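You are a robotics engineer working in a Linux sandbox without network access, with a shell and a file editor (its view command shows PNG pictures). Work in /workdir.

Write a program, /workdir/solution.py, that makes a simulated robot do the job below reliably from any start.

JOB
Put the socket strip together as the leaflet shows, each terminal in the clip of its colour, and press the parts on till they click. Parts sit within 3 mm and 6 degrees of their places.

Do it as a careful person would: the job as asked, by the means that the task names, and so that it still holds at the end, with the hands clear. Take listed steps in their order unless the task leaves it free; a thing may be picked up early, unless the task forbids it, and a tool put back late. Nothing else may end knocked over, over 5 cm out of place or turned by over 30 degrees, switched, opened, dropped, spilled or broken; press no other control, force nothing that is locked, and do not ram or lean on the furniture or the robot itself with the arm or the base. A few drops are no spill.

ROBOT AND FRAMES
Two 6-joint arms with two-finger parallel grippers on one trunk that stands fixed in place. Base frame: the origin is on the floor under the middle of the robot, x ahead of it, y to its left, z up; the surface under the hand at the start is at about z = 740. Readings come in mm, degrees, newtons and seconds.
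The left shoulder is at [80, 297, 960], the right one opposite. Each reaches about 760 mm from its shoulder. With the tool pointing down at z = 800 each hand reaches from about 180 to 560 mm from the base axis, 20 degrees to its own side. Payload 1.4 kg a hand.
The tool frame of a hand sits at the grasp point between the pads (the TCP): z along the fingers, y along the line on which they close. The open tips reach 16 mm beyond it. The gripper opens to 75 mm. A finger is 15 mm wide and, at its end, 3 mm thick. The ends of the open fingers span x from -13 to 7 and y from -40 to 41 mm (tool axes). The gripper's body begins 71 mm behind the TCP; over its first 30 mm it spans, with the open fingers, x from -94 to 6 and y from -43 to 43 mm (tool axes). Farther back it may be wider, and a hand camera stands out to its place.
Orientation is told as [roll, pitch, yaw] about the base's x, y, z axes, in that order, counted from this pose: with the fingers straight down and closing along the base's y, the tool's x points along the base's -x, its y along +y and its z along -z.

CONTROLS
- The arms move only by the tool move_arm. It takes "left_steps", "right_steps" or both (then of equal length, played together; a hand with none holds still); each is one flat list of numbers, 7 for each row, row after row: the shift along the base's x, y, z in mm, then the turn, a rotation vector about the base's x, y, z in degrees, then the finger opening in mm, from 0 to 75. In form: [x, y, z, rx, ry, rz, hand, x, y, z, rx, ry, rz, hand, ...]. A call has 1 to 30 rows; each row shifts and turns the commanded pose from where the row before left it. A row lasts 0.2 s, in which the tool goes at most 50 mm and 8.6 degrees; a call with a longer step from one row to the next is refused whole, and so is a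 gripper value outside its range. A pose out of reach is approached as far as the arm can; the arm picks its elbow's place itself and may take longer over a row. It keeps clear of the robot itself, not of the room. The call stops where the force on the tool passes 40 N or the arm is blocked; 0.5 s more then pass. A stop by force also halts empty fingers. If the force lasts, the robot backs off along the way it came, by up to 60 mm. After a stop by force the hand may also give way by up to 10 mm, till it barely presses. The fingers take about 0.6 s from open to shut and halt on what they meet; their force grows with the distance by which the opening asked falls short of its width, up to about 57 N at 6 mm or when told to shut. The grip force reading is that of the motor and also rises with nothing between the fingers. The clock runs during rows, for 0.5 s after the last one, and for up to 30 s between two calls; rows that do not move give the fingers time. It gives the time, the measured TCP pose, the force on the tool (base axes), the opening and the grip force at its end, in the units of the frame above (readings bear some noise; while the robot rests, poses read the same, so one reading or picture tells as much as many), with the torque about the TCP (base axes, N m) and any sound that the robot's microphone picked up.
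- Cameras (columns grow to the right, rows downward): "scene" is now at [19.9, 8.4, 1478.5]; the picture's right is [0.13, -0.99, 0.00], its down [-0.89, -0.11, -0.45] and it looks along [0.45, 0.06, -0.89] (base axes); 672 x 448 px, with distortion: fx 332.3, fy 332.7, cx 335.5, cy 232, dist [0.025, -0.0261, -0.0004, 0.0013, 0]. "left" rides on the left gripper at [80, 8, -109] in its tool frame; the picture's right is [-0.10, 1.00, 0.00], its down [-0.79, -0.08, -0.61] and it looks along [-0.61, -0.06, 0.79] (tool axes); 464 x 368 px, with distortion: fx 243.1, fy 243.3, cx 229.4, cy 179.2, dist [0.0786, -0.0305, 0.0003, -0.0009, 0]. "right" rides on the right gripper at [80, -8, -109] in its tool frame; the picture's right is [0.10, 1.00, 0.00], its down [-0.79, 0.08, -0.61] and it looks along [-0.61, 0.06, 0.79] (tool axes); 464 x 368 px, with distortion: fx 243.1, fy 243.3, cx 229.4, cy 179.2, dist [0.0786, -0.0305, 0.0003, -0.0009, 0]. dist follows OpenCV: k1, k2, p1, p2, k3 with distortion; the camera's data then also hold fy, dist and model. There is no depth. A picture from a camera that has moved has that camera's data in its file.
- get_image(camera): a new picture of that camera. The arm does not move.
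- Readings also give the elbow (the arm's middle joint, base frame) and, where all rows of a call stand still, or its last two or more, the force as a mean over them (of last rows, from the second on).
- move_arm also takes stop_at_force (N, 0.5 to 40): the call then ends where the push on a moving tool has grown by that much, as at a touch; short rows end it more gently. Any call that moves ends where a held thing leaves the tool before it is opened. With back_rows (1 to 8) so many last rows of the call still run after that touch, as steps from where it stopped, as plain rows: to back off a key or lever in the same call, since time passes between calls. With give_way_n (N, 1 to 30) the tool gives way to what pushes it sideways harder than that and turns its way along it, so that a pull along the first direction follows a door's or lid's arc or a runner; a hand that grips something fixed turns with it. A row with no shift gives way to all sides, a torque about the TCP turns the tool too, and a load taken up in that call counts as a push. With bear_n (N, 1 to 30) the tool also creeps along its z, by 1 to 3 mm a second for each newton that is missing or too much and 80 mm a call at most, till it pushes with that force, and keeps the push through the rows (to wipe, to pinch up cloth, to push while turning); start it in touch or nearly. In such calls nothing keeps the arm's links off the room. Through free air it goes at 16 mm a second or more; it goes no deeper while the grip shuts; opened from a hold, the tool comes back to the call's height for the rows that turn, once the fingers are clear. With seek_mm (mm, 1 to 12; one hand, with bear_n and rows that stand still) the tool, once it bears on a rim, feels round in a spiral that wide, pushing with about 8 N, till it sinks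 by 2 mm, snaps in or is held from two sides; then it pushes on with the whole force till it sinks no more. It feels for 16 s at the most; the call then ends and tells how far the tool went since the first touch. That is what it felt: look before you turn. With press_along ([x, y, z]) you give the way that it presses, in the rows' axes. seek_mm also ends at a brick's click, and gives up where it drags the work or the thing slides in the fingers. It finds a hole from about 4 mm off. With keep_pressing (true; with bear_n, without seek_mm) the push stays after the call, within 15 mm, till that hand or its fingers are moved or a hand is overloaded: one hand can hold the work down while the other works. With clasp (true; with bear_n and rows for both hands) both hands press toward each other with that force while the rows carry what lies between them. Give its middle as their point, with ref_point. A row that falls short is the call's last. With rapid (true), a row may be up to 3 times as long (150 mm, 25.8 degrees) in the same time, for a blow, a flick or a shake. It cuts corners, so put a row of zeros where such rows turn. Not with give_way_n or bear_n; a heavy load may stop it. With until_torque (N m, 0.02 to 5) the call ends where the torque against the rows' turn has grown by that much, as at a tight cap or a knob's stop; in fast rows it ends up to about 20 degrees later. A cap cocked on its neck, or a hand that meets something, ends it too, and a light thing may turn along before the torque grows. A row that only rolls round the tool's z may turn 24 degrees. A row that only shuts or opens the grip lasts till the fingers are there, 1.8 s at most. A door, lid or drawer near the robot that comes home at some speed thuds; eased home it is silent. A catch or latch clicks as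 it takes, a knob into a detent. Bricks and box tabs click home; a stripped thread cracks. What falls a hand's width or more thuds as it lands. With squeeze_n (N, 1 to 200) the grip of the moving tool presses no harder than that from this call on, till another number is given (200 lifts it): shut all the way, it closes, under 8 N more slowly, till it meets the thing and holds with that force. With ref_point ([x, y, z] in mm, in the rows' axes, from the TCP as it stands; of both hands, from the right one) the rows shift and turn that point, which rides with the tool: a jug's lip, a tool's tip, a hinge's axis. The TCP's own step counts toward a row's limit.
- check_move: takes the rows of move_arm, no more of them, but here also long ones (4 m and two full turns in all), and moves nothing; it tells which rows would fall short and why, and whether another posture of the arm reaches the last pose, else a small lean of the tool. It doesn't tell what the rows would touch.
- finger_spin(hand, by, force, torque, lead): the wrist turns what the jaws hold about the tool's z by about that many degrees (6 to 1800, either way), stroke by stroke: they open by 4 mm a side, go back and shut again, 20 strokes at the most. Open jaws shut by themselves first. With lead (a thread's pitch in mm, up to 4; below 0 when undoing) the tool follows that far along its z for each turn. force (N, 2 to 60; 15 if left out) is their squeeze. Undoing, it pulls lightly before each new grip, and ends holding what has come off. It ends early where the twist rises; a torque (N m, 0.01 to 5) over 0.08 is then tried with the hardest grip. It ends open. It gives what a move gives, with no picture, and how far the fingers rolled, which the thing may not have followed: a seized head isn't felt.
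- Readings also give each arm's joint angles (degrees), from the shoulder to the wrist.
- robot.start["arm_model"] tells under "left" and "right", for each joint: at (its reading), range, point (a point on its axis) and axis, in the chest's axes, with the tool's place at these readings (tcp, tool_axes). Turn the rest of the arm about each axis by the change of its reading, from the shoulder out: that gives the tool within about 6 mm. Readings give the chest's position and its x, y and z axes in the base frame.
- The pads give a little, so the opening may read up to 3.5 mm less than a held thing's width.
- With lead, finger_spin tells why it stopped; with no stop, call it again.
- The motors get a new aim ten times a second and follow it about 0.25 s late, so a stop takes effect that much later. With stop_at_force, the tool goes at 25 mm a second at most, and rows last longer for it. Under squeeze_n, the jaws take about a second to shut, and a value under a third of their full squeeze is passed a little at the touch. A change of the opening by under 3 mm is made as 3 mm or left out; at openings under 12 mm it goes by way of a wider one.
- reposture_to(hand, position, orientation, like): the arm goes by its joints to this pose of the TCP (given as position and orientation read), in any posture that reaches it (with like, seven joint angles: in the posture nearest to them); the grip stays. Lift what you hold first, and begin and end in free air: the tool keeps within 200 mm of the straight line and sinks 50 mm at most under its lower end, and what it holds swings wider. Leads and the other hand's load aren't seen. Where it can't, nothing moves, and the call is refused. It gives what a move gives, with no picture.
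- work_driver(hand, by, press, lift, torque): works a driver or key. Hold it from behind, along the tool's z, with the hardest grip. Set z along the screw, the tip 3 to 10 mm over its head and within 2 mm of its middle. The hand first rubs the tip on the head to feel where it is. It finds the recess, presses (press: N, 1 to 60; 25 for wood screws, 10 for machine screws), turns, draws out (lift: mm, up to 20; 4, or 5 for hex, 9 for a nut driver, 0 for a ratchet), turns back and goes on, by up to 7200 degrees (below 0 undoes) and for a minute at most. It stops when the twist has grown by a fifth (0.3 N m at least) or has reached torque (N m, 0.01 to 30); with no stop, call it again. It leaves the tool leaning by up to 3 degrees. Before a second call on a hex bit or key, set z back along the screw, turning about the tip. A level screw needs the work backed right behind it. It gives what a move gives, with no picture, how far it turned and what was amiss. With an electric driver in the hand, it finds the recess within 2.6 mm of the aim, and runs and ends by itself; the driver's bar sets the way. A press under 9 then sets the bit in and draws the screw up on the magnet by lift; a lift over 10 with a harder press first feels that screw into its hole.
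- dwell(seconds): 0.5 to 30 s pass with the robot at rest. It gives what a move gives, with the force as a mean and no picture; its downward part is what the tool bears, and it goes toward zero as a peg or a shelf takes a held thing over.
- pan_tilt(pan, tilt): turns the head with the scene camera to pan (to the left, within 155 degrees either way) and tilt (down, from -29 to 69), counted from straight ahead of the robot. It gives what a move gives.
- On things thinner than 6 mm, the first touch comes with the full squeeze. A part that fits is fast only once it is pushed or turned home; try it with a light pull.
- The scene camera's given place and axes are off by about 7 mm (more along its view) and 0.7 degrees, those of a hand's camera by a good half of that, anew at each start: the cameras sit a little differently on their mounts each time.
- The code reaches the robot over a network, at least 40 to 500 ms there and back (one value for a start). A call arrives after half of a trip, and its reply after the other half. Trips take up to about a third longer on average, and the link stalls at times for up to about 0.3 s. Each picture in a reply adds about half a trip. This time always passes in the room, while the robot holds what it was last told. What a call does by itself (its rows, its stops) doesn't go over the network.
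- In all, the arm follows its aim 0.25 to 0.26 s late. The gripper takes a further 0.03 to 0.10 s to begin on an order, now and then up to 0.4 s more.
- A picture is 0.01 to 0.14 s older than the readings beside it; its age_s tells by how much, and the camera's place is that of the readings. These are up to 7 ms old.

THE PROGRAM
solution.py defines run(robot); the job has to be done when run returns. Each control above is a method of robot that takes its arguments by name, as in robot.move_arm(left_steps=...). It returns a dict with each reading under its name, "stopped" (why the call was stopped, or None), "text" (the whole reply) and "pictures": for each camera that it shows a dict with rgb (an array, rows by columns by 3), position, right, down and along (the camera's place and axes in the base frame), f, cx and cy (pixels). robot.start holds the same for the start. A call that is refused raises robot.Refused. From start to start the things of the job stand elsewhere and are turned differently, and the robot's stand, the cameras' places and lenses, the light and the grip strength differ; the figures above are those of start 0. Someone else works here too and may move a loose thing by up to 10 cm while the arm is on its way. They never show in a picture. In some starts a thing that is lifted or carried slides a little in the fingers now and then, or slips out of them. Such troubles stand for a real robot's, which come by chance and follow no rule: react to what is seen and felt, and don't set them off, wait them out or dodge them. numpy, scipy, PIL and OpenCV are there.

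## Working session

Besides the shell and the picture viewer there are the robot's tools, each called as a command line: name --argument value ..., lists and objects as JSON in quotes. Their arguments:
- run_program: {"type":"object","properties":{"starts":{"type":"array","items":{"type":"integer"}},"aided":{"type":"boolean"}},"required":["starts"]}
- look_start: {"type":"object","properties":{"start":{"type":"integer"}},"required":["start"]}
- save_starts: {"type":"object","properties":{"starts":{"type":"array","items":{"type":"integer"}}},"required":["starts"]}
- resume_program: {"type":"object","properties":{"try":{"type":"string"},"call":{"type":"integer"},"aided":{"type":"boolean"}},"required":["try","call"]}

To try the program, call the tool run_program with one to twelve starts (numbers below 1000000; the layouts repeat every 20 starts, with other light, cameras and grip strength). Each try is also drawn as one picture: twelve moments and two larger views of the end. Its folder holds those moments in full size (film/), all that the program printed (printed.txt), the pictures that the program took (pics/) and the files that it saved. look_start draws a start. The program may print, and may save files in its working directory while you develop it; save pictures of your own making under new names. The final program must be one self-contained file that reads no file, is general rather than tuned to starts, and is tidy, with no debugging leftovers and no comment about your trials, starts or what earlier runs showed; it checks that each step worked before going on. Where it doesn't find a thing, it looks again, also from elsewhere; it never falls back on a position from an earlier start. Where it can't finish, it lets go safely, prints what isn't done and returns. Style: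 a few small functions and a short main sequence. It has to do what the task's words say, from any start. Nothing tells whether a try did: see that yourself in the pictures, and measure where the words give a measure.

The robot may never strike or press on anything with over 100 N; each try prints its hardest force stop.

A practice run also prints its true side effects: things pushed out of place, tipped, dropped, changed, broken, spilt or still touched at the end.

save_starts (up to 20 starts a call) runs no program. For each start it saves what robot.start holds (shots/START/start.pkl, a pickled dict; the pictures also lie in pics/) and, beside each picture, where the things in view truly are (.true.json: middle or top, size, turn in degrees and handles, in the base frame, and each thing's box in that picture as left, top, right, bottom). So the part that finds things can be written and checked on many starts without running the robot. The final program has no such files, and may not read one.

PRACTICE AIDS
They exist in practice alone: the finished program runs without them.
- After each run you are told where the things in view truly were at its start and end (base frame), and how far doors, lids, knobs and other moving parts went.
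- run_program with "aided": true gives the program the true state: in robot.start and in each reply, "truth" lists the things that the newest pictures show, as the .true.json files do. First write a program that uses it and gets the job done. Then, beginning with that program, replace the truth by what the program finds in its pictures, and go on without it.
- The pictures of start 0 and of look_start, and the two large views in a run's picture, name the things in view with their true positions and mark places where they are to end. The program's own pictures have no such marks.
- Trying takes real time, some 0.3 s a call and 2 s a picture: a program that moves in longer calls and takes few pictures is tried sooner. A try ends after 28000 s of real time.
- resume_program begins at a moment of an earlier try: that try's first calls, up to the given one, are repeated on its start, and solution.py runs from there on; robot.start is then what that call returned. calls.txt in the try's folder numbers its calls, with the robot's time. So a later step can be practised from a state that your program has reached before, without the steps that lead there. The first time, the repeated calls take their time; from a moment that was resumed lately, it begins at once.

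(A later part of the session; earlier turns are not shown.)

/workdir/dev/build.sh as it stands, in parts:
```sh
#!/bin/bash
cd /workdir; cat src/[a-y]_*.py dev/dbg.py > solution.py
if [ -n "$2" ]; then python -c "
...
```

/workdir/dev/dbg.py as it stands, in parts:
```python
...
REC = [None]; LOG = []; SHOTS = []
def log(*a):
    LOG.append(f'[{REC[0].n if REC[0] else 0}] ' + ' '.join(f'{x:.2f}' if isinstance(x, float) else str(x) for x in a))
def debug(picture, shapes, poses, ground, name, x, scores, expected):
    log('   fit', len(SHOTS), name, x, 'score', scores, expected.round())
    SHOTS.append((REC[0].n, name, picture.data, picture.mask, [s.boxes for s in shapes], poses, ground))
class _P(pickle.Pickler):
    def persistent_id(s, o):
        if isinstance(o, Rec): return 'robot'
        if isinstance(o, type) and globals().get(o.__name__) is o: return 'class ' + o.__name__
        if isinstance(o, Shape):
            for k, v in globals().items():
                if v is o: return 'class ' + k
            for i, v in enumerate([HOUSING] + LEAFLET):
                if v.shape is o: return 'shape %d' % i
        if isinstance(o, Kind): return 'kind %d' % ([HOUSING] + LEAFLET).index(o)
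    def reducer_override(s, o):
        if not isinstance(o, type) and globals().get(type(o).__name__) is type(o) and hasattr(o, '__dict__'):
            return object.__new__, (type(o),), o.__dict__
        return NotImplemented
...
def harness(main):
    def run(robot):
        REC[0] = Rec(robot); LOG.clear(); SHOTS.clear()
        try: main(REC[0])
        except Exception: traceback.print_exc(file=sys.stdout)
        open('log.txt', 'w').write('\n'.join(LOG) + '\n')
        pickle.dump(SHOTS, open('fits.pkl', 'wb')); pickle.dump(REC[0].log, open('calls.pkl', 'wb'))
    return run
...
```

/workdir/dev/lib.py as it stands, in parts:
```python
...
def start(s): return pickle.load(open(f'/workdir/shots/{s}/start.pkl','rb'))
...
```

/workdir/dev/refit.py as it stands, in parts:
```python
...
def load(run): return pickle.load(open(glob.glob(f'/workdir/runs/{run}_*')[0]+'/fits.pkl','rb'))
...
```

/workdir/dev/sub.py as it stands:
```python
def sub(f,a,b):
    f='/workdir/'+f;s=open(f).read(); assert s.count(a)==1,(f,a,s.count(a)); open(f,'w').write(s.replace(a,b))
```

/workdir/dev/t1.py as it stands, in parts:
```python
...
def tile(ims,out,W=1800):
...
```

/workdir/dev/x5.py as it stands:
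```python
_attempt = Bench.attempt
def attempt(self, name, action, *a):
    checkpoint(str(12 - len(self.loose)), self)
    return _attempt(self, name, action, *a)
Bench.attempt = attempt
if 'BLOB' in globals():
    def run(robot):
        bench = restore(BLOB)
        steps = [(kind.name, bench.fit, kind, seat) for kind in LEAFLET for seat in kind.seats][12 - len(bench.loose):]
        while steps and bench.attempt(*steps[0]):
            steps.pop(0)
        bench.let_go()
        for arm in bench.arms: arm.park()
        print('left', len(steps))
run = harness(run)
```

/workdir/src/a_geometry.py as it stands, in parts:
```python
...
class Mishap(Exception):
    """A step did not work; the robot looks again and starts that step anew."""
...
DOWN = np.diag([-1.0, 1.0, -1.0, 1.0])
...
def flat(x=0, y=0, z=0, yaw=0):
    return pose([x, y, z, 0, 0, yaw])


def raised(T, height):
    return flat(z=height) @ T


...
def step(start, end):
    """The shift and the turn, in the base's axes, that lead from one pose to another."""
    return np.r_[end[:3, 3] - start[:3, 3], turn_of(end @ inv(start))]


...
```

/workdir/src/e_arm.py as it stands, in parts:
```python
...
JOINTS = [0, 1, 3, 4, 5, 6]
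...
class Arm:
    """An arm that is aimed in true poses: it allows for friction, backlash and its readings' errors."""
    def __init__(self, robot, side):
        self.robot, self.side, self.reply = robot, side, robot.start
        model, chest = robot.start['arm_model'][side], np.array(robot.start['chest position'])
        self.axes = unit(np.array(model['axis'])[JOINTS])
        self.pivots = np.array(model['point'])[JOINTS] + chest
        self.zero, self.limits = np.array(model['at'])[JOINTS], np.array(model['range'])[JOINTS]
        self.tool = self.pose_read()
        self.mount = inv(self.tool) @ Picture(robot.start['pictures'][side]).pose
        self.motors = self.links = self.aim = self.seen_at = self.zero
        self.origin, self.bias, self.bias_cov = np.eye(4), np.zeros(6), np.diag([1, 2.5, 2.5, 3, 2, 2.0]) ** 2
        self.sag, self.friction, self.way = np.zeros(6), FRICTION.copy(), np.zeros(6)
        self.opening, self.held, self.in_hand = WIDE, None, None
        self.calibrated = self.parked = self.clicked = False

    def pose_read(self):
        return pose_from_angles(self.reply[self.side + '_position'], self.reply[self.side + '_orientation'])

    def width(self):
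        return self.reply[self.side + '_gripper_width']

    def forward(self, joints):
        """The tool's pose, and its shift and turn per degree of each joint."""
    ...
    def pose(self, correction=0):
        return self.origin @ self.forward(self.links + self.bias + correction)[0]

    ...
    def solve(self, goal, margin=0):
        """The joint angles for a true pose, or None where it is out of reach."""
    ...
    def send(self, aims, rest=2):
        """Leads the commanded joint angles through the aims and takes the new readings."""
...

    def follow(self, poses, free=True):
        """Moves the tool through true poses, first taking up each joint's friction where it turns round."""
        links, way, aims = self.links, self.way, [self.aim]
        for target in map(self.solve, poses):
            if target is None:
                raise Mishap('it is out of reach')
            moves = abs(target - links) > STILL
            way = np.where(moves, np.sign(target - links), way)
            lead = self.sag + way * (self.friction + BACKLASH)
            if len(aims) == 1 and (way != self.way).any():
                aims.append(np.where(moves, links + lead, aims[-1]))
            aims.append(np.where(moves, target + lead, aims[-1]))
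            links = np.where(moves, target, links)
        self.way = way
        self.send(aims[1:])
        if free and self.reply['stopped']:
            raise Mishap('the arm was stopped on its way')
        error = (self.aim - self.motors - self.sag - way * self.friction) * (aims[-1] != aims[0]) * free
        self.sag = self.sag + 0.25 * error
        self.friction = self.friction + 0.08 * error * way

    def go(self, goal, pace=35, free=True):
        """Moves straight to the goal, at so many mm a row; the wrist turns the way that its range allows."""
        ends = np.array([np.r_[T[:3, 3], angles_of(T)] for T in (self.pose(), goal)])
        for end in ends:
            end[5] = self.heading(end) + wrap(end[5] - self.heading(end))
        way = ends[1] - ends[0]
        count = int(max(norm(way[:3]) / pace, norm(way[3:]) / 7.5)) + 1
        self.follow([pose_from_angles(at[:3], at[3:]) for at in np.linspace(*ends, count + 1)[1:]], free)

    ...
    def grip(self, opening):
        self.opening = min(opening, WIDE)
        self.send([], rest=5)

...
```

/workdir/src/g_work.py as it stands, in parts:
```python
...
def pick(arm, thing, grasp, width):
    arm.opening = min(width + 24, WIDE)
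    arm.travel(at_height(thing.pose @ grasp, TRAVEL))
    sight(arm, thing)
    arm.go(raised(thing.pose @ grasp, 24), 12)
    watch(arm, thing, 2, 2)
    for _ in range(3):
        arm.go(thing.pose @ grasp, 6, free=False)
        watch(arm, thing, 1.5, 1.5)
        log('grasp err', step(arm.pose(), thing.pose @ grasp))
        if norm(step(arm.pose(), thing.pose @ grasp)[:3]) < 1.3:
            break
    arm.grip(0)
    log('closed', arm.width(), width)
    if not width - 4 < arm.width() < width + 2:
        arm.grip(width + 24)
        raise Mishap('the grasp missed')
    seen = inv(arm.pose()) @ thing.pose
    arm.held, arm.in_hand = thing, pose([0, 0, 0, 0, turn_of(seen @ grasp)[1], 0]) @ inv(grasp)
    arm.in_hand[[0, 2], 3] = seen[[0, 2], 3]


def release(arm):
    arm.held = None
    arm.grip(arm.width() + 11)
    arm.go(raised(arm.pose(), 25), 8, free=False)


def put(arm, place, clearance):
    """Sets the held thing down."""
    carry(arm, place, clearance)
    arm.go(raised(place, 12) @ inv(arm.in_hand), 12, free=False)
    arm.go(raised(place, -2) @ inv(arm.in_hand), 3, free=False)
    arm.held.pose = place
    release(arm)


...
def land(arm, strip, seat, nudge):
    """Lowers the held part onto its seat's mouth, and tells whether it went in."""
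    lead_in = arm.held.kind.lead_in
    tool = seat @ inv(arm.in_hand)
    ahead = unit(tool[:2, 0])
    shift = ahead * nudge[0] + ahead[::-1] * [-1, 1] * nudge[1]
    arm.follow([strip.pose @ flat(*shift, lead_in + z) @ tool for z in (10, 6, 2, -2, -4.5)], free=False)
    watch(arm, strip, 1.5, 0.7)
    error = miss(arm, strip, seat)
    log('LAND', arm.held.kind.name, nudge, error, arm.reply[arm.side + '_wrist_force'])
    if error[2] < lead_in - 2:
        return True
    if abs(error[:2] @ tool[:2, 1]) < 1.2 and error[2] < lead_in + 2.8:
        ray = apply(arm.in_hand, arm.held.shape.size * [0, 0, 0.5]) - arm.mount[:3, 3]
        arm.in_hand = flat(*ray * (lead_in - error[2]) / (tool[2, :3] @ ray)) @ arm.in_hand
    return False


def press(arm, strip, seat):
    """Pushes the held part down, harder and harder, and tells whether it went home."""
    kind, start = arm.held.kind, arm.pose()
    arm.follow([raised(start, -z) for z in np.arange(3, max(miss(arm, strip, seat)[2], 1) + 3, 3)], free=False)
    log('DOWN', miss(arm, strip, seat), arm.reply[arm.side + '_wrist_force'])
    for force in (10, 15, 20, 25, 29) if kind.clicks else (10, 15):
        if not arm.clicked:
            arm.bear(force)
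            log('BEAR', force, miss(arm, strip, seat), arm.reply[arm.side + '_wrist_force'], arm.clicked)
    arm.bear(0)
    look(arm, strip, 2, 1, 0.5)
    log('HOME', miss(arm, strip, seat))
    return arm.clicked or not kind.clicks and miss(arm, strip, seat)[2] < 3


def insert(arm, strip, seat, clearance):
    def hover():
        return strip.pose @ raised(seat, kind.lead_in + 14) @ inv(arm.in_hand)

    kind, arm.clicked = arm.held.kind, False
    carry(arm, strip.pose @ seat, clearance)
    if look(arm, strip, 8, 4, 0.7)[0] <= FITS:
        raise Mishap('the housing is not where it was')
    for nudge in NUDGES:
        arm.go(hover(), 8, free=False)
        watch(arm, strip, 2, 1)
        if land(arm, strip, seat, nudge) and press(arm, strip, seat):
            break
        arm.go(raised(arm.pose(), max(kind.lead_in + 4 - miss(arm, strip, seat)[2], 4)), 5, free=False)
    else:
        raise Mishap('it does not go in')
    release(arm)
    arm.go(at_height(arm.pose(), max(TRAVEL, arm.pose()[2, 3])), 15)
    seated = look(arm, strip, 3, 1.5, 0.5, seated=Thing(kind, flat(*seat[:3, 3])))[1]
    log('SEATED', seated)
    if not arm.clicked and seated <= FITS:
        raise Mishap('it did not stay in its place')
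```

```bash
cd /workdir && cat dev/fric.py; cat dev/lib.py; cat dev/sub.py
```

```text
import pickle,numpy as np,sys
from scipy.spatial.transform import Rotation as Rot
np.set_printoptions(linewidth=200,suppress=True,precision=2)
moves,model,chest=pickle.load(open(sys.argv[1],'rb'))
R0=np.diag([-1.,1,-1]); J=[0,1,3,4,5,6]
def fk(m,q):
    T=np.eye(4); cols=[]
    for j,x in zip(J,q):
        ax=np.array(m['axis'][j]);ax/=np.linalg.norm(ax);p=np.array(m['point'][j])
        cols.append((T[:3,:3]@ax,T[:3,:3]@p+T[:3,3]+chest))
        R=Rot.from_rotvec(ax*np.radians(x-m['at'][j])).as_matrix()
        S=np.eye(4);S[:3,:3]=R;S[:3,3]=p-R@p;T=T@S
    p=T[:3,:3]@m['tcp']+T[:3,3]+chest; R=T[:3,:3]@np.array(m['tool_axes']).T
    Jm=np.array([np.r_[np.cross(a,p-c)*np.pi/180,a] for a,c in cols]).T
    return p,R,Jm
def ik(m,p,R,q):
    q=np.array(q,float)
    for _ in range(8):
        p1,R1,Jm=fk(m,q); e=np.r_[p-p1,Rot.from_matrix(R@R1.T).as_rotvec(degrees=True)]
        q+=np.linalg.solve(Jm,e)
    return q
prev=None
for i,(h,p,R,r) in enumerate(moves):
    if h!='left' or i<8: continue
    q0=np.array(r[h+'_joint angles'])[J]
    qm=ik(model[h],np.array(r[h+'_position']),Rot.from_euler('xyz',r[h+'_orientation'],degrees=True).as_matrix()@R0,q0)
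    qc=ik(model[h],p,R@R0,q0)
    if prev is not None and (i<32 or i>68): print(i,'dcmd',qc-prev[0],'dq',qm-prev[1],'lag',qc-qm,r[h+'_wrist_force'])
    prev=(qc,qm)
print(fk(model['left'],qm)[2])
import pickle,time,sys,glob
for f in sorted(glob.glob('/workdir/src/[a-y]*.py')): exec(open(f).read())
np.set_printoptions(linewidth=200,suppress=True,precision=2)
def log(*a): pass
def debug(*a): pass
_s=open('/workdir/dev/t1.py').read();exec(_s[_s.index('def overlay'):_s.index("if __name__")])
sys.path.insert(0,'/workdir/dev');from lay import things
def start(s): return pickle.load(open(f'/workdir/shots/{s}/start.pkl','rb'))
def paint(v): return np.vstack([PALETTE,[(255,0,255)]]).astype(np.uint8)[v.kinds][::-1,::-1]
def sub(f,a,b):
    f='/workdir/'+f;s=open(f).read(); assert s.count(a)==1,(f,a,s.count(a)); open(f,'w').write(s.replace(a,b))
```

```bash
cd /workdir && ls shots | tr '\n' ' '; cat > dev/jl.py <<'E'
# jl.py run start side from to : joint level lag
import sys;a=sys.argv[1:];exec(open('/workdir/dev/lib.py').read())
C=pickle.load(open(glob.glob(f'/workdir/runs/{a[0]}_*')[0]+'/calls.pkl','rb'))
class R: start=start(a[1])
side=a[2];arm=Arm(R,side);cmd=arm.tool.copy()
def ik(T,q):
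    for _ in range(5):
        F,S=arm.forward(q);q=q+np.linalg.solve(S,step(F,T))
    return q
prev=None
for n,name,kw,o in C:
    if name!='move_arm' or side+'_steps' not in kw: continue
    for row in np.reshape(kw[side+'_steps'],(-1,7)):
        cmd[:3,3]+=row[:3];cmd[:3,:3]=pose([0,0,0,*row[3:6]])[:3,:3]@cmd[:3,:3]
    arm.reply=o;q=np.array(o[side+'_joint angles'])[JOINTS];m=ik(arm.pose_read(),q);c=ik(cmd,m)
    if prev is not None and int(a[3])<=n<=int(a[4]): print(n,'dcmd',c-prev[0],'dq',m-prev[1],'lag',c-m,'z',o[side+'_position'][2],'Fz',o[side+'_wrist_force'][2])
    prev=c,m
print(m);print(arm.forward(m)[1])
E
python dev/jl.py 017 5 left 104 150
```

```text
0 1 10 11 12 13 14 15 16 17 18 19 2 3 4 5 6 7 8 9 105 dcmd [-62.68  -6.67  11.96  12.38  -1.82 -65.07] dq [-62.15  -8.97  12.37  12.39  -2.36 -64.02] lag [-0.72  0.61 -0.99  1.04  0.5  -1.14] z 844.4 Fz -0.1
107 dcmd [ -1.59   6.82   6.56 -13.68  -1.36  -0.  ] dq [ -1.34   6.7    4.95 -12.09  -0.24  -0.29] lag [-0.97  0.73  0.62 -0.55 -0.61 -0.85] z 793.3 Fz 1.5
109 dcmd [-0.02  4.11  1.36 -5.34 -0.    0.  ] dq [-0.29  4.22  1.35 -5.55  0.01 -0.1 ] lag [-0.7   0.62  0.63 -0.34 -0.62 -0.75] z 768.0 Fz 2.1
111 dcmd [ 1.22 -2.2  -0.    1.52  0.   -0.55] dq [ 0.52 -0.1   0.28  0.17 -0.11 -0.08] lag [ 0.01 -1.47  0.35  1.   -0.51 -1.23] z 767.7 Fz -0.9
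113 dcmd [ 0. -0. -0.  0.  0.  0.] dq [ 0.02 -0.01 -0.03  0.28 -0.04 -0.05] lag [-0.01 -1.46  0.38  0.73 -0.48 -1.18] z 767.9 Fz -0.1
114 dcmd [-0.   -8.47 -5.22 12.63  0.   -0.  ] dq [ 0.1  -8.48 -4.21 12.32 -0.02 -0.37] lag [-0.11 -1.44 -0.63  1.04 -0.46 -0.81] z 824.2 Fz -2.5
115 dcmd [ 68.92  16.69 -21.32  -9.6    4.99  69.95] dq [ 68.68  14.55 -21.09 -10.04   4.01  68.5 ] lag [ 0.14  0.69 -0.86  1.49  0.51  0.64] z 823.2 Fz -0.2
117 dcmd [-1.36  3.79  4.31 -8.6   0.    0.24] dq [-0.75  3.95  2.03 -6.15  0.04  0.47] lag [-0.48  0.54  1.43 -0.97  0.48  0.41] z 790.7 Fz 1.6
119 dcmd [ 1.21  2.48  0.94 -3.29 -0.    0.  ] dq [ 0.4   1.94  1.13 -2.85  0.03  0.25] lag [ 0.33  1.08  1.24 -1.4   0.44  0.17] z 774.3 Fz 6.2
121 dcmd [-0.   -3.12 -2.19  3.32 -0.   -0.  ] dq [-0.   -0.24 -0.55  1.09  0.11 -0.06] lag [ 0.33 -1.8  -0.4   0.83  0.34  0.23] z 777.6 Fz -2.5
122 dcmd [ 0.02 -1.5   1.13  1.67 -1.34 -1.22] dq [-0.01 -1.37  0.08  1.63 -0.4  -0.46] lag [ 0.36 -1.94  0.65  0.86 -0.61 -0.54] z 785.9 Fz -1.6
124 dcmd [-0.08  4.47  0.87 -4.83  0.    1.31] dq [ 0.05  1.54  0.58 -3.07 -0.13  0.42] lag [ 0.23  1.    0.94 -0.9  -0.48  0.36] z 774.5 Fz 5.0
126 dcmd [ 0.   -3.05 -1.9   2.83  0.    0.  ] dq [ 0.04 -0.24 -0.76  1.19  0.08  0.1 ] lag [ 0.19 -1.81 -0.2   0.74 -0.55  0.26] z 778.6 Fz -2.6
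127 dcmd [ 0.01 -1.41  0.94  2.12  1.29 -1.39] dq [-0.01 -1.24 -0.07  2.35  0.34 -0.39] lag [ 0.22 -1.98  0.82  0.51  0.4  -0.73] z 786.3 Fz -2.2
129 dcmd [ 0.02  4.49  0.89 -4.83 -1.38  0.  ] dq [ 0.02  1.61  0.6  -3.22 -0.5  -0.37] lag [ 0.21  0.9   1.1  -1.11 -0.48 -0.36] z 774.4 Fz 4.9
131 dcmd [-0.   -2.93 -2.05  3.02 -0.    0.  ] dq [ 0.01 -0.2  -1.    1.55  0.06  0.03] lag [ 0.21 -1.84  0.06  0.37 -0.54 -0.4 ] z 779.1 Fz -2.2
132 dcmd [-0.03 -1.48  1.06  1.92  1.38  1.39] dq [-0.01 -1.3  -0.02  1.59  0.44  0.52] lag [ 0.19 -2.01  1.14  0.69  0.4   0.47] z 787.3 Fz -1.6
134 dcmd [ 0.    4.38  1.08 -4.91 -1.43 -1.58] dq [ 0.06  1.52  1.19 -3.12 -0.43 -0.54] lag [ 0.12  0.84  1.03 -1.1  -0.59 -0.56] z 773.6 Fz 3.9
136 dcmd [-0.   -2.88 -1.98  3.    0.   -0.  ] dq [-0.03 -0.28 -0.38  1.02 -0.11 -0.1 ] lag [ 0.15 -1.75 -0.56  0.89 -0.48 -0.47] z 776.6 Fz -2.4
137 dcmd [ 0.12 -1.25 -0.6   1.84  1.37  1.62] dq [ 0.06 -0.69 -1.24  2.42  0.46  0.74] lag [ 0.2  -2.31  0.08  0.31  0.43  0.42] z 785.2 Fz -3.5
139 dcmd [ 0.07  4.52  2.11 -4.87 -1.35 -0.  ] dq [ 0.11  1.16  1.07 -3.38 -0.2   0.31] lag [ 0.16  1.05  1.12 -1.18 -0.72  0.1 ] z 774.4 Fz 6.3
141 dcmd [ 0.   -3.08 -2.06  3.09  0.    0.  ] dq [-0.06 -0.19 -0.97  1.58 -0.04 -0.04] lag [ 0.22 -1.84  0.03  0.33 -0.68  0.14] z 778.9 Fz -2.1
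142 dcmd [-0.01 -1.46  1.28  1.73  0.   -1.27] dq [ 0.01 -1.12  0.14  1.42 -0.02 -0.65] lag [ 0.2  -2.19  1.16  0.63 -0.66 -0.48] z 785.4 Fz -2.1
144 dcmd [ 0.03  4.37  1.09 -4.99  0.    1.4 ] dq [ 0.07  1.49  1.46 -3.52 -0.13  0.56] lag [ 0.16  0.7   0.79 -0.84 -0.53  0.37] z 771.0 Fz 3.3
146 dcmd [ 0.    0.5  -0.13 -0.06 -0.    0.  ] dq [ 0.03  0.01  0.08 -0.22  0.   -0.04] lag [ 0.12  1.19  0.58 -0.68 -0.53  0.41] z 770.7 Fz 4.6
147 dcmd [-0.42  2.31  1.48  1.93  0.53 -0.56] dq [-0.28  0.24  0.05 -0.07  0.05 -0.02] lag [-0.02  3.25  2.01  1.32 -0.05 -0.13] z 768.9 Fz 10.4
148 dcmd [-0.28  1.59  0.8   1.02  0.07 -0.03] dq [ 0.02  0.27  0.06 -0.05 -0.03 -0.04] lag [-0.31  4.57  2.74  2.38  0.05 -0.12] z 766.9 Fz 15.9
149 dcmd [ 0.02 -4.93 -2.85 -2.02 -0.1  -0.03] dq [-0.06 -0.32 -0.28  0.18  0.04  0.03] lag [-0.24 -0.04  0.17  0.18 -0.09 -0.18] z 770.0 Fz 2.2
[-38.57   2.33 108.9   67.51  87.13 -33.74]
[[ 2.94 -0.15 -3.75 -3.3  -1.83  0.06]
 [-3.23 -0.12 -2.99 -2.63  2.28 -0.77]
 [ 0.   -4.01 -3.82  0.54  0.29  0.02]
 [ 0.   -0.62 -0.62 -0.62  0.78 -0.05]
 [ 0.    0.78  0.78  0.78  0.62  0.03]
 [-1.    0.    0.    0.    0.02  1.  ]]
```

```bash
cd /workdir && cat > /tmp/e.py <<'E'
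exec(open('dev/sub.py').read())
sub('src/e_arm.py','''    def follow(self, poses, free=True):''','''    def follow(self, poses, touch=False):''')
sub('src/e_arm.py','''        self.way = way
        self.send(aims[1:])
        if free and self.reply['stopped']:
            raise Mishap('the arm was stopped on its way')
        error = (self.aim - self.motors - self.sag - way * self.friction) * (aims[-1] != aims[0]) * free
        self.sag = self.sag + 0.25 * error
        self.friction = self.friction + 0.08 * error * way

    def go(self, goal, pace=35, free=True):''','''        self.way, before = way, self.motors
        self.send(aims[1:])
        if not touch:
            if self.reply['stopped']:
                raise Mishap('the arm was stopped on its way')
            self.learn_lag(aims[-1] != aims[0], norm(self.motors - before))
        lagged(self, aims, before, touch, links)

    def learn_lag(self, moved, distance):
        """Updates the sag and the friction of the joints that have moved, as a Kalman filter."""
        self.lag_cov += np.diag([0.05 + 0.02 * distance, 0.02]) ** 2
        error = np.clip(self.aim - self.motors - self.sag - self.way * self.friction, -0.8, 0.8)
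        for joint in np.flatnonzero(moved):
            seen = np.array([1, self.way[joint]])
            shared = self.lag_cov[joint] @ seen
            gain = shared / (shared @ seen + 0.1 ** 2)
            self.sag[joint] += gain[0] * error[joint]
            self.friction[joint] += gain[1] * error[joint]
            self.lag_cov[joint] -= np.outer(gain, shared)

    def go(self, goal, pace=35, touch=False):''')
sub('src/e_arm.py','[1:]], free)','[1:]], touch)')
sub('src/e_arm.py','''        self.opening, self.held''','''        self.lag_cov = np.tile(np.diag([0.3, 0.15]) ** 2, (6, 1, 1))
        self.opening, self.held''')
f='src/g_work.py'
sub(f,'arm.go(thing.pose @ grasp, 6, free=False)','arm.go(thing.pose @ grasp, 6)')
sub(f,'''    arm.grip(arm.width() + 11)
    arm.go(raised(arm.pose(), 25), 8, free=False)''','''    arm.grip(arm.width() + 6)
    arm.go(raised(arm.pose(), 25), 8)''')
sub(f,'12, free=False)','12)')
sub(f,'3, free=False)','3, touch=True)')
sub(f,'''    arm.follow([strip.pose @ flat(*shift, lead_in + z) @ tool for z in (10, 6, 2, -2, -4.5)], free=False)
''','''    path = [strip.pose @ flat(*shift, lead_in + z) @ tool for z in (11, 8, 5, 2, -1, -4.5)]
    arm.follow(path[:3])
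    log('   near', step(path[2], arm.pose()))
    arm.follow(path[3:], touch=True)
''')
sub(f,'+ 3, 3)], free=False)','+ 3, 3)], touch=True)')
sub(f,'arm.go(hover(), 8, free=False)','arm.go(hover(), 8)')
sub(f,', 4)), 5, free=False)',', 4)), 5, touch=True)')
sub('dev/dbg.py','class _P(','''LAGS = []
def lagged(arm, aims, before, touch, links):
    LAGS.append(dict(n=REC[0].n, side=arm.side, moved=aims[-1] != aims[0], way=arm.way, lag=arm.aim - arm.motors, before=before, q=arm.motors, touch=touch, rows=len(aims), err=arm.links - links, held=arm.held and arm.held.kind.name))
class _P(''')
sub('dev/dbg.py',"SHOTS.clear()","SHOTS.clear(); LAGS.clear()")
sub('dev/dbg.py',"pickle.dump(SHOTS,","pickle.dump(LAGS, open('lags.pkl', 'wb')); pickle.dump(SHOTS,")
sub('dev/lib.py',"def debug(*a): pass","def debug(*a): pass\ndef lagged(*a): pass")
E
python /tmp/e.py; grep -n "free" src/*.py | grep -v "^src/h"; sed -i "s/|sight'/|sight\\\\|survey\\\\|mount\\\\|DOWN\\\\|BEAR.*False\\\\|snap None'/; s/sight' /sight\\\\|survey\\\\|mount\\\\|DOWN\\\\|BEAR.*False\\\\|snap None' /" dev/lg.sh; cat dev/lg.sh; dev/build.sh x5.py
```

```text
#!/bin/bash
d=$(ls -d /workdir/runs/$1_*); cat $d/printed.txt; grep -v ' fit [0-9]\|grasp err\|checkpoint\|closed\|sight\|survey\|mount\|DOWN\|BEAR.*False\|snap None' $d/log.txt | cut -c1-${2:-140}
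```

run_program --starts '[5,14]' --aided true

```text
start 5: the program ran to its end; ended at 2355 s after 1251 calls; force stops 0; side effects: none; picture: runs/018_start5/film.png
truly, at the start (base frame, mm): socket housing middle [431.0, -7.0, 759.0], turned -76.0 degrees; cable grommet middle [417.0, 375.0, 756.0], turned -89.0 degrees; cable grommet middle [419.0, 285.0, 756.0], turned -89.0 degrees; brown terminal middle [350.0, 259.0, 752.0], turned -89.0 degrees; green terminal middle [346.0, 399.0, 752.0], turned -89.0 degrees; blue terminal middle [348.0, 329.0, 752.0], turned -89.0 degrees; carrier frame middle [523.0, 333.0, 751.0], turned -89.0 degrees; socket module middle [394.0, -215.0, 759.0], turned -76.0 degrees; socket module middle [433.0, -371.0, 759.0], turned -76.0 degrees; switch module middle [413.0, -293.0, 757.0], turned -76.0 degrees; switch rocker middle [326.0, -274.0, 750.0], turned -76.0 degrees; switch rocker middle [345.0, -351.0, 750.0], turned -76.0 degrees; cover frame middle [505.0, -270.0, 750.0], turned -76.0 degrees; green module tray middle [432.0, -288.0, 746.0], turned -76.0 degrees; green terminal tray middle [448.0, 331.0, 746.0], turned -89.0 degrees; socket leaflet middle [724.0, 83.0, 873.0], turned -90.0 degrees
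truly, at the end (base frame, mm): socket housing middle [346.0, -3.0, 759.0], turned -90.0 degrees; cable grommet middle [345.0, -97.0, 766.0], turned -91.0 degrees; brown terminal middle [346.0, 47.0, 753.0], turned -90.0 degrees; green terminal middle [346.0, -3.0, 753.0], turned -90.0 degrees; blue terminal middle [345.0, -53.0, 753.0], turned -90.0 degrees; carrier frame middle [346.0, -3.0, 779.0], turned -90.0 degrees; socket module middle [346.0, 51.0, 785.0], turned 0.0 degrees; socket module middle [345.0, -57.0, 785.0], turned -1.0 degrees; switch module middle [346.0, -3.0, 784.0], turned -91.0 degrees; switch rocker middle [346.0, 9.0, 797.0], turned -91.0 degrees; switch rocker middle [345.0, -15.0, 797.0], turned 89.0 degrees; cover frame middle [346.0, -3.0, 792.0], turned -90.0 degrees; green terminal tray middle [448.0, 331.0, 746.0], turned -89.0 degrees; green module tray middle [432.0, -288.0, 746.0], turned -76.0 degrees; spray rose middle [590.0, -605.0, 754.0], turned -90.0 degrees
grommet: the grommet is not where it was
socket: it does not go in
rocker: it does not go in
cover: it does not go in
cover: it does not go in
cover: it does not go in
cover: the housing is not where it was
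cover: the housing is not where it was
the socket strip is together

start 14: the program ran to its end; ended at 1509 s after 823 calls; force stops 1, the hardest at 40 N; side effects: none; picture: runs/018_start14/film.png
truly, at the start (base frame, mm): socket housing middle [360.0, 55.0, 759.0], turned -93.0 degrees; cable grommet middle [381.0, 377.0, 756.0], turned -89.0 degrees; cable grommet middle [383.0, 287.0, 756.0], turned -89.0 degrees; brown terminal middle [314.0, 261.0, 752.0], turned -89.0 degrees; green terminal middle [311.0, 401.0, 752.0], turned -89.0 degrees; blue terminal middle [312.0, 331.0, 752.0], turned -89.0 degrees; carrier frame middle [487.0, 334.0, 751.0], turned -89.0 degrees; socket module middle [362.0, -115.0, 759.0], turned -92.0 degrees; socket module middle [356.0, -274.0, 759.0], turned -92.0 degrees; switch module middle [359.0, -194.0, 757.0], turned -92.0 degrees; switch rocker middle [281.0, -151.0, 750.0], turned -92.0 degrees; switch rocker middle [278.0, -231.0, 750.0], turned -92.0 degrees; cover frame middle [454.0, -198.0, 750.0], turned -92.0 degrees; green terminal tray middle [412.0, 333.0, 746.0], turned -89.0 degrees; green module tray middle [379.0, -195.0, 746.0], turned -92.0 degrees; socket leaflet middle [680.0, 60.0, 873.0], turned -90.0 degrees
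truly, at the end (base frame, mm): socket housing middle [363.0, 58.0, 759.0], turned -92.0 degrees; cable grommet middle [360.0, -36.0, 766.0], turned -92.0 degrees; brown terminal middle [365.0, 108.0, 753.0], turned -92.0 degrees; green terminal middle [363.0, 58.0, 753.0], turned -92.0 degrees; blue terminal middle [362.0, 8.0, 753.0], turned -92.0 degrees; carrier frame middle [363.0, 58.0, 779.0], turned -92.0 degrees; socket module middle [362.0, 4.0, 785.0], turned -2.0 degrees; socket module middle [365.0, 112.0, 785.0], turned -2.0 degrees; switch module middle [363.0, 58.0, 784.0], turned -93.0 degrees; switch rocker middle [364.0, 70.0, 797.0], turned -92.0 degrees; switch rocker middle [392.0, -45.0, 751.0], turned -56.0 degrees; cover frame middle [453.0, -197.0, 750.0], turned -92.0 degrees; socket leaflet middle [680.0, 60.0, 873.0], turned -90.0 degrees; green terminal tray middle [412.0, 333.0, 746.0], turned -89.0 degrees
switch: it does not go in
switch: it does not go in
rocker: it does not go in
rocker: the housing is not where it was
rocker: the rocker is not where it was
rocker: the rocker is not where it was
rocker: the rocker is not where it was
rocker: the rocker is not where it was
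not done: rocker, cover
```

```bash
cd /workdir; cat > dev/lg.sh <<'E'
#!/bin/bash
d=$(ls -d /workdir/runs/$1*); grep -v ' fit [0-9]\|grasp err\|checkpoint\|closed\|sight\|survey\|mount\|DOWN\|BEAR.*False\|snap None\| near ' $d/log.txt | cut -c1-${2:-140}
E
cat > dev/sm.py <<'E'
# sm.py run : one line per attempt
import sys,glob,re
for d in sorted(glob.glob(f'/workdir/runs/{sys.argv[1]}*')):
    print('##',d.split('/')[-1]);line=''
    for l in open(d+'/log.txt'):
        l=l.strip();n=l.split(' ')[0]
        if '===' in l:
            if line: print(line)
            w=l.split();line=' '.join([n]+[x for x in w[2:6] if x[0].isalpha()])+': '
        elif 'LAND' in l: line+='L'
        elif 'DOWN' in l: line+='d'
        elif 'BEAR' in l and 'True' in l: line+='!'+l.split()[2]+' '
        elif 'SEATED' in l: line+=' s'+l.split()[2]
        elif 'MISHAP' in l: line+=' '+n+' M:'+l.split('MISHAP')[1]
        elif '!!' in l and 'snap None' not in l: line+=' <'+l[:60]+'>'
    print(line)
E
python dev/sm.py 018
```

```text
## 018_start14
[4] fit brown terminal left: Ld!15  s0.85
[36] fit green terminal left: LLd!15  s0.81
[70] fit blue terminal left: Ld!15  s0.85
[96] fit grommet left: LLLLLLLd s0.75
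[160] fit grommet left: LLLLLLLd s0.90
[220] fit carrier left: Ld!20  s0.74
[249] fit socket right: LLd!20  s0.95
[290] fit socket right: Ld!15  s0.95
[316] fit switch right: LdLLdLLdLLLLdLLLd [438] M: switch it does not go in
[448] fit switch right: LLLLLLLdLLLLL [542] M: switch it does not go in
[552] fit switch right: LLLLLLLd!15  s0.83
[616] fit rocker right: Ld <[642] !! snap stopped in row 2 (right hand): the force on th> s0.74
[647] fit rocker right: LLLLLLLLLLLL [733] M: rocker it does not go in
[743] fit rocker right: LLd <[774] !! None stopped in row 5 (right hand): the arm was blo>Ld [794] M: rocker the housing is not where it was
[805] fit rocker right:  [807] M: rocker the rocker is not where it was
[810] fit rocker right:  [812] M: rocker the rocker is not where it was
[815] fit rocker right:  [817] M: rocker the rocker is not where it was
[820] fit rocker right:  [822] M: rocker the rocker is not where it was
## 018_start5
[4] move housing right: 
[29] fit brown terminal left: LLd!15  s0.85
[71] fit green terminal left: LLLLLLd!15  s0.81
[129] fit blue terminal left: LLLLLLLLLLLd!15  s0.85
[217] fit grommet left: LLLd s0.74
[253] fit grommet left:  [255] M: grommet the grommet is not where it was
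[259] fit grommet left: Ld s0.92
[287] fit carrier left: LLLd!25  s0.76
[327] fit socket right: LLLLLLLLLLLL [411] M: socket it does not go in
[421] fit socket right: Ld!15  s0.96
[447] fit socket right: Ld!15  s0.96
[471] fit switch right: LLLLLLLLd!15  s0.84
[537] fit rocker right: LdLdLdLLLLLLLLL [647] M: rocker it does not go in
[657] fit rocker right: LdLd!15  s0.79
[697] fit rocker right: LLLLLLLLLLLLd!15  s0.62
[789] fit cover right: LLLLLLLLLLLL [873] M: cover it does not go in
[883] fit cover right: LLLLLLLLLLLL [967] M: cover it does not go in
[977] fit cover right: LLLLLLLLLLLL [1059] M: cover it does not go in
[1069] fit cover right: LLLLLL [1124] M: cover the housing is not where it was
[1134] fit cover right: LLLLLLL [1195] M: cover the housing is not where it was
[1205] fit cover right: LLLLd!25  s0.97
```

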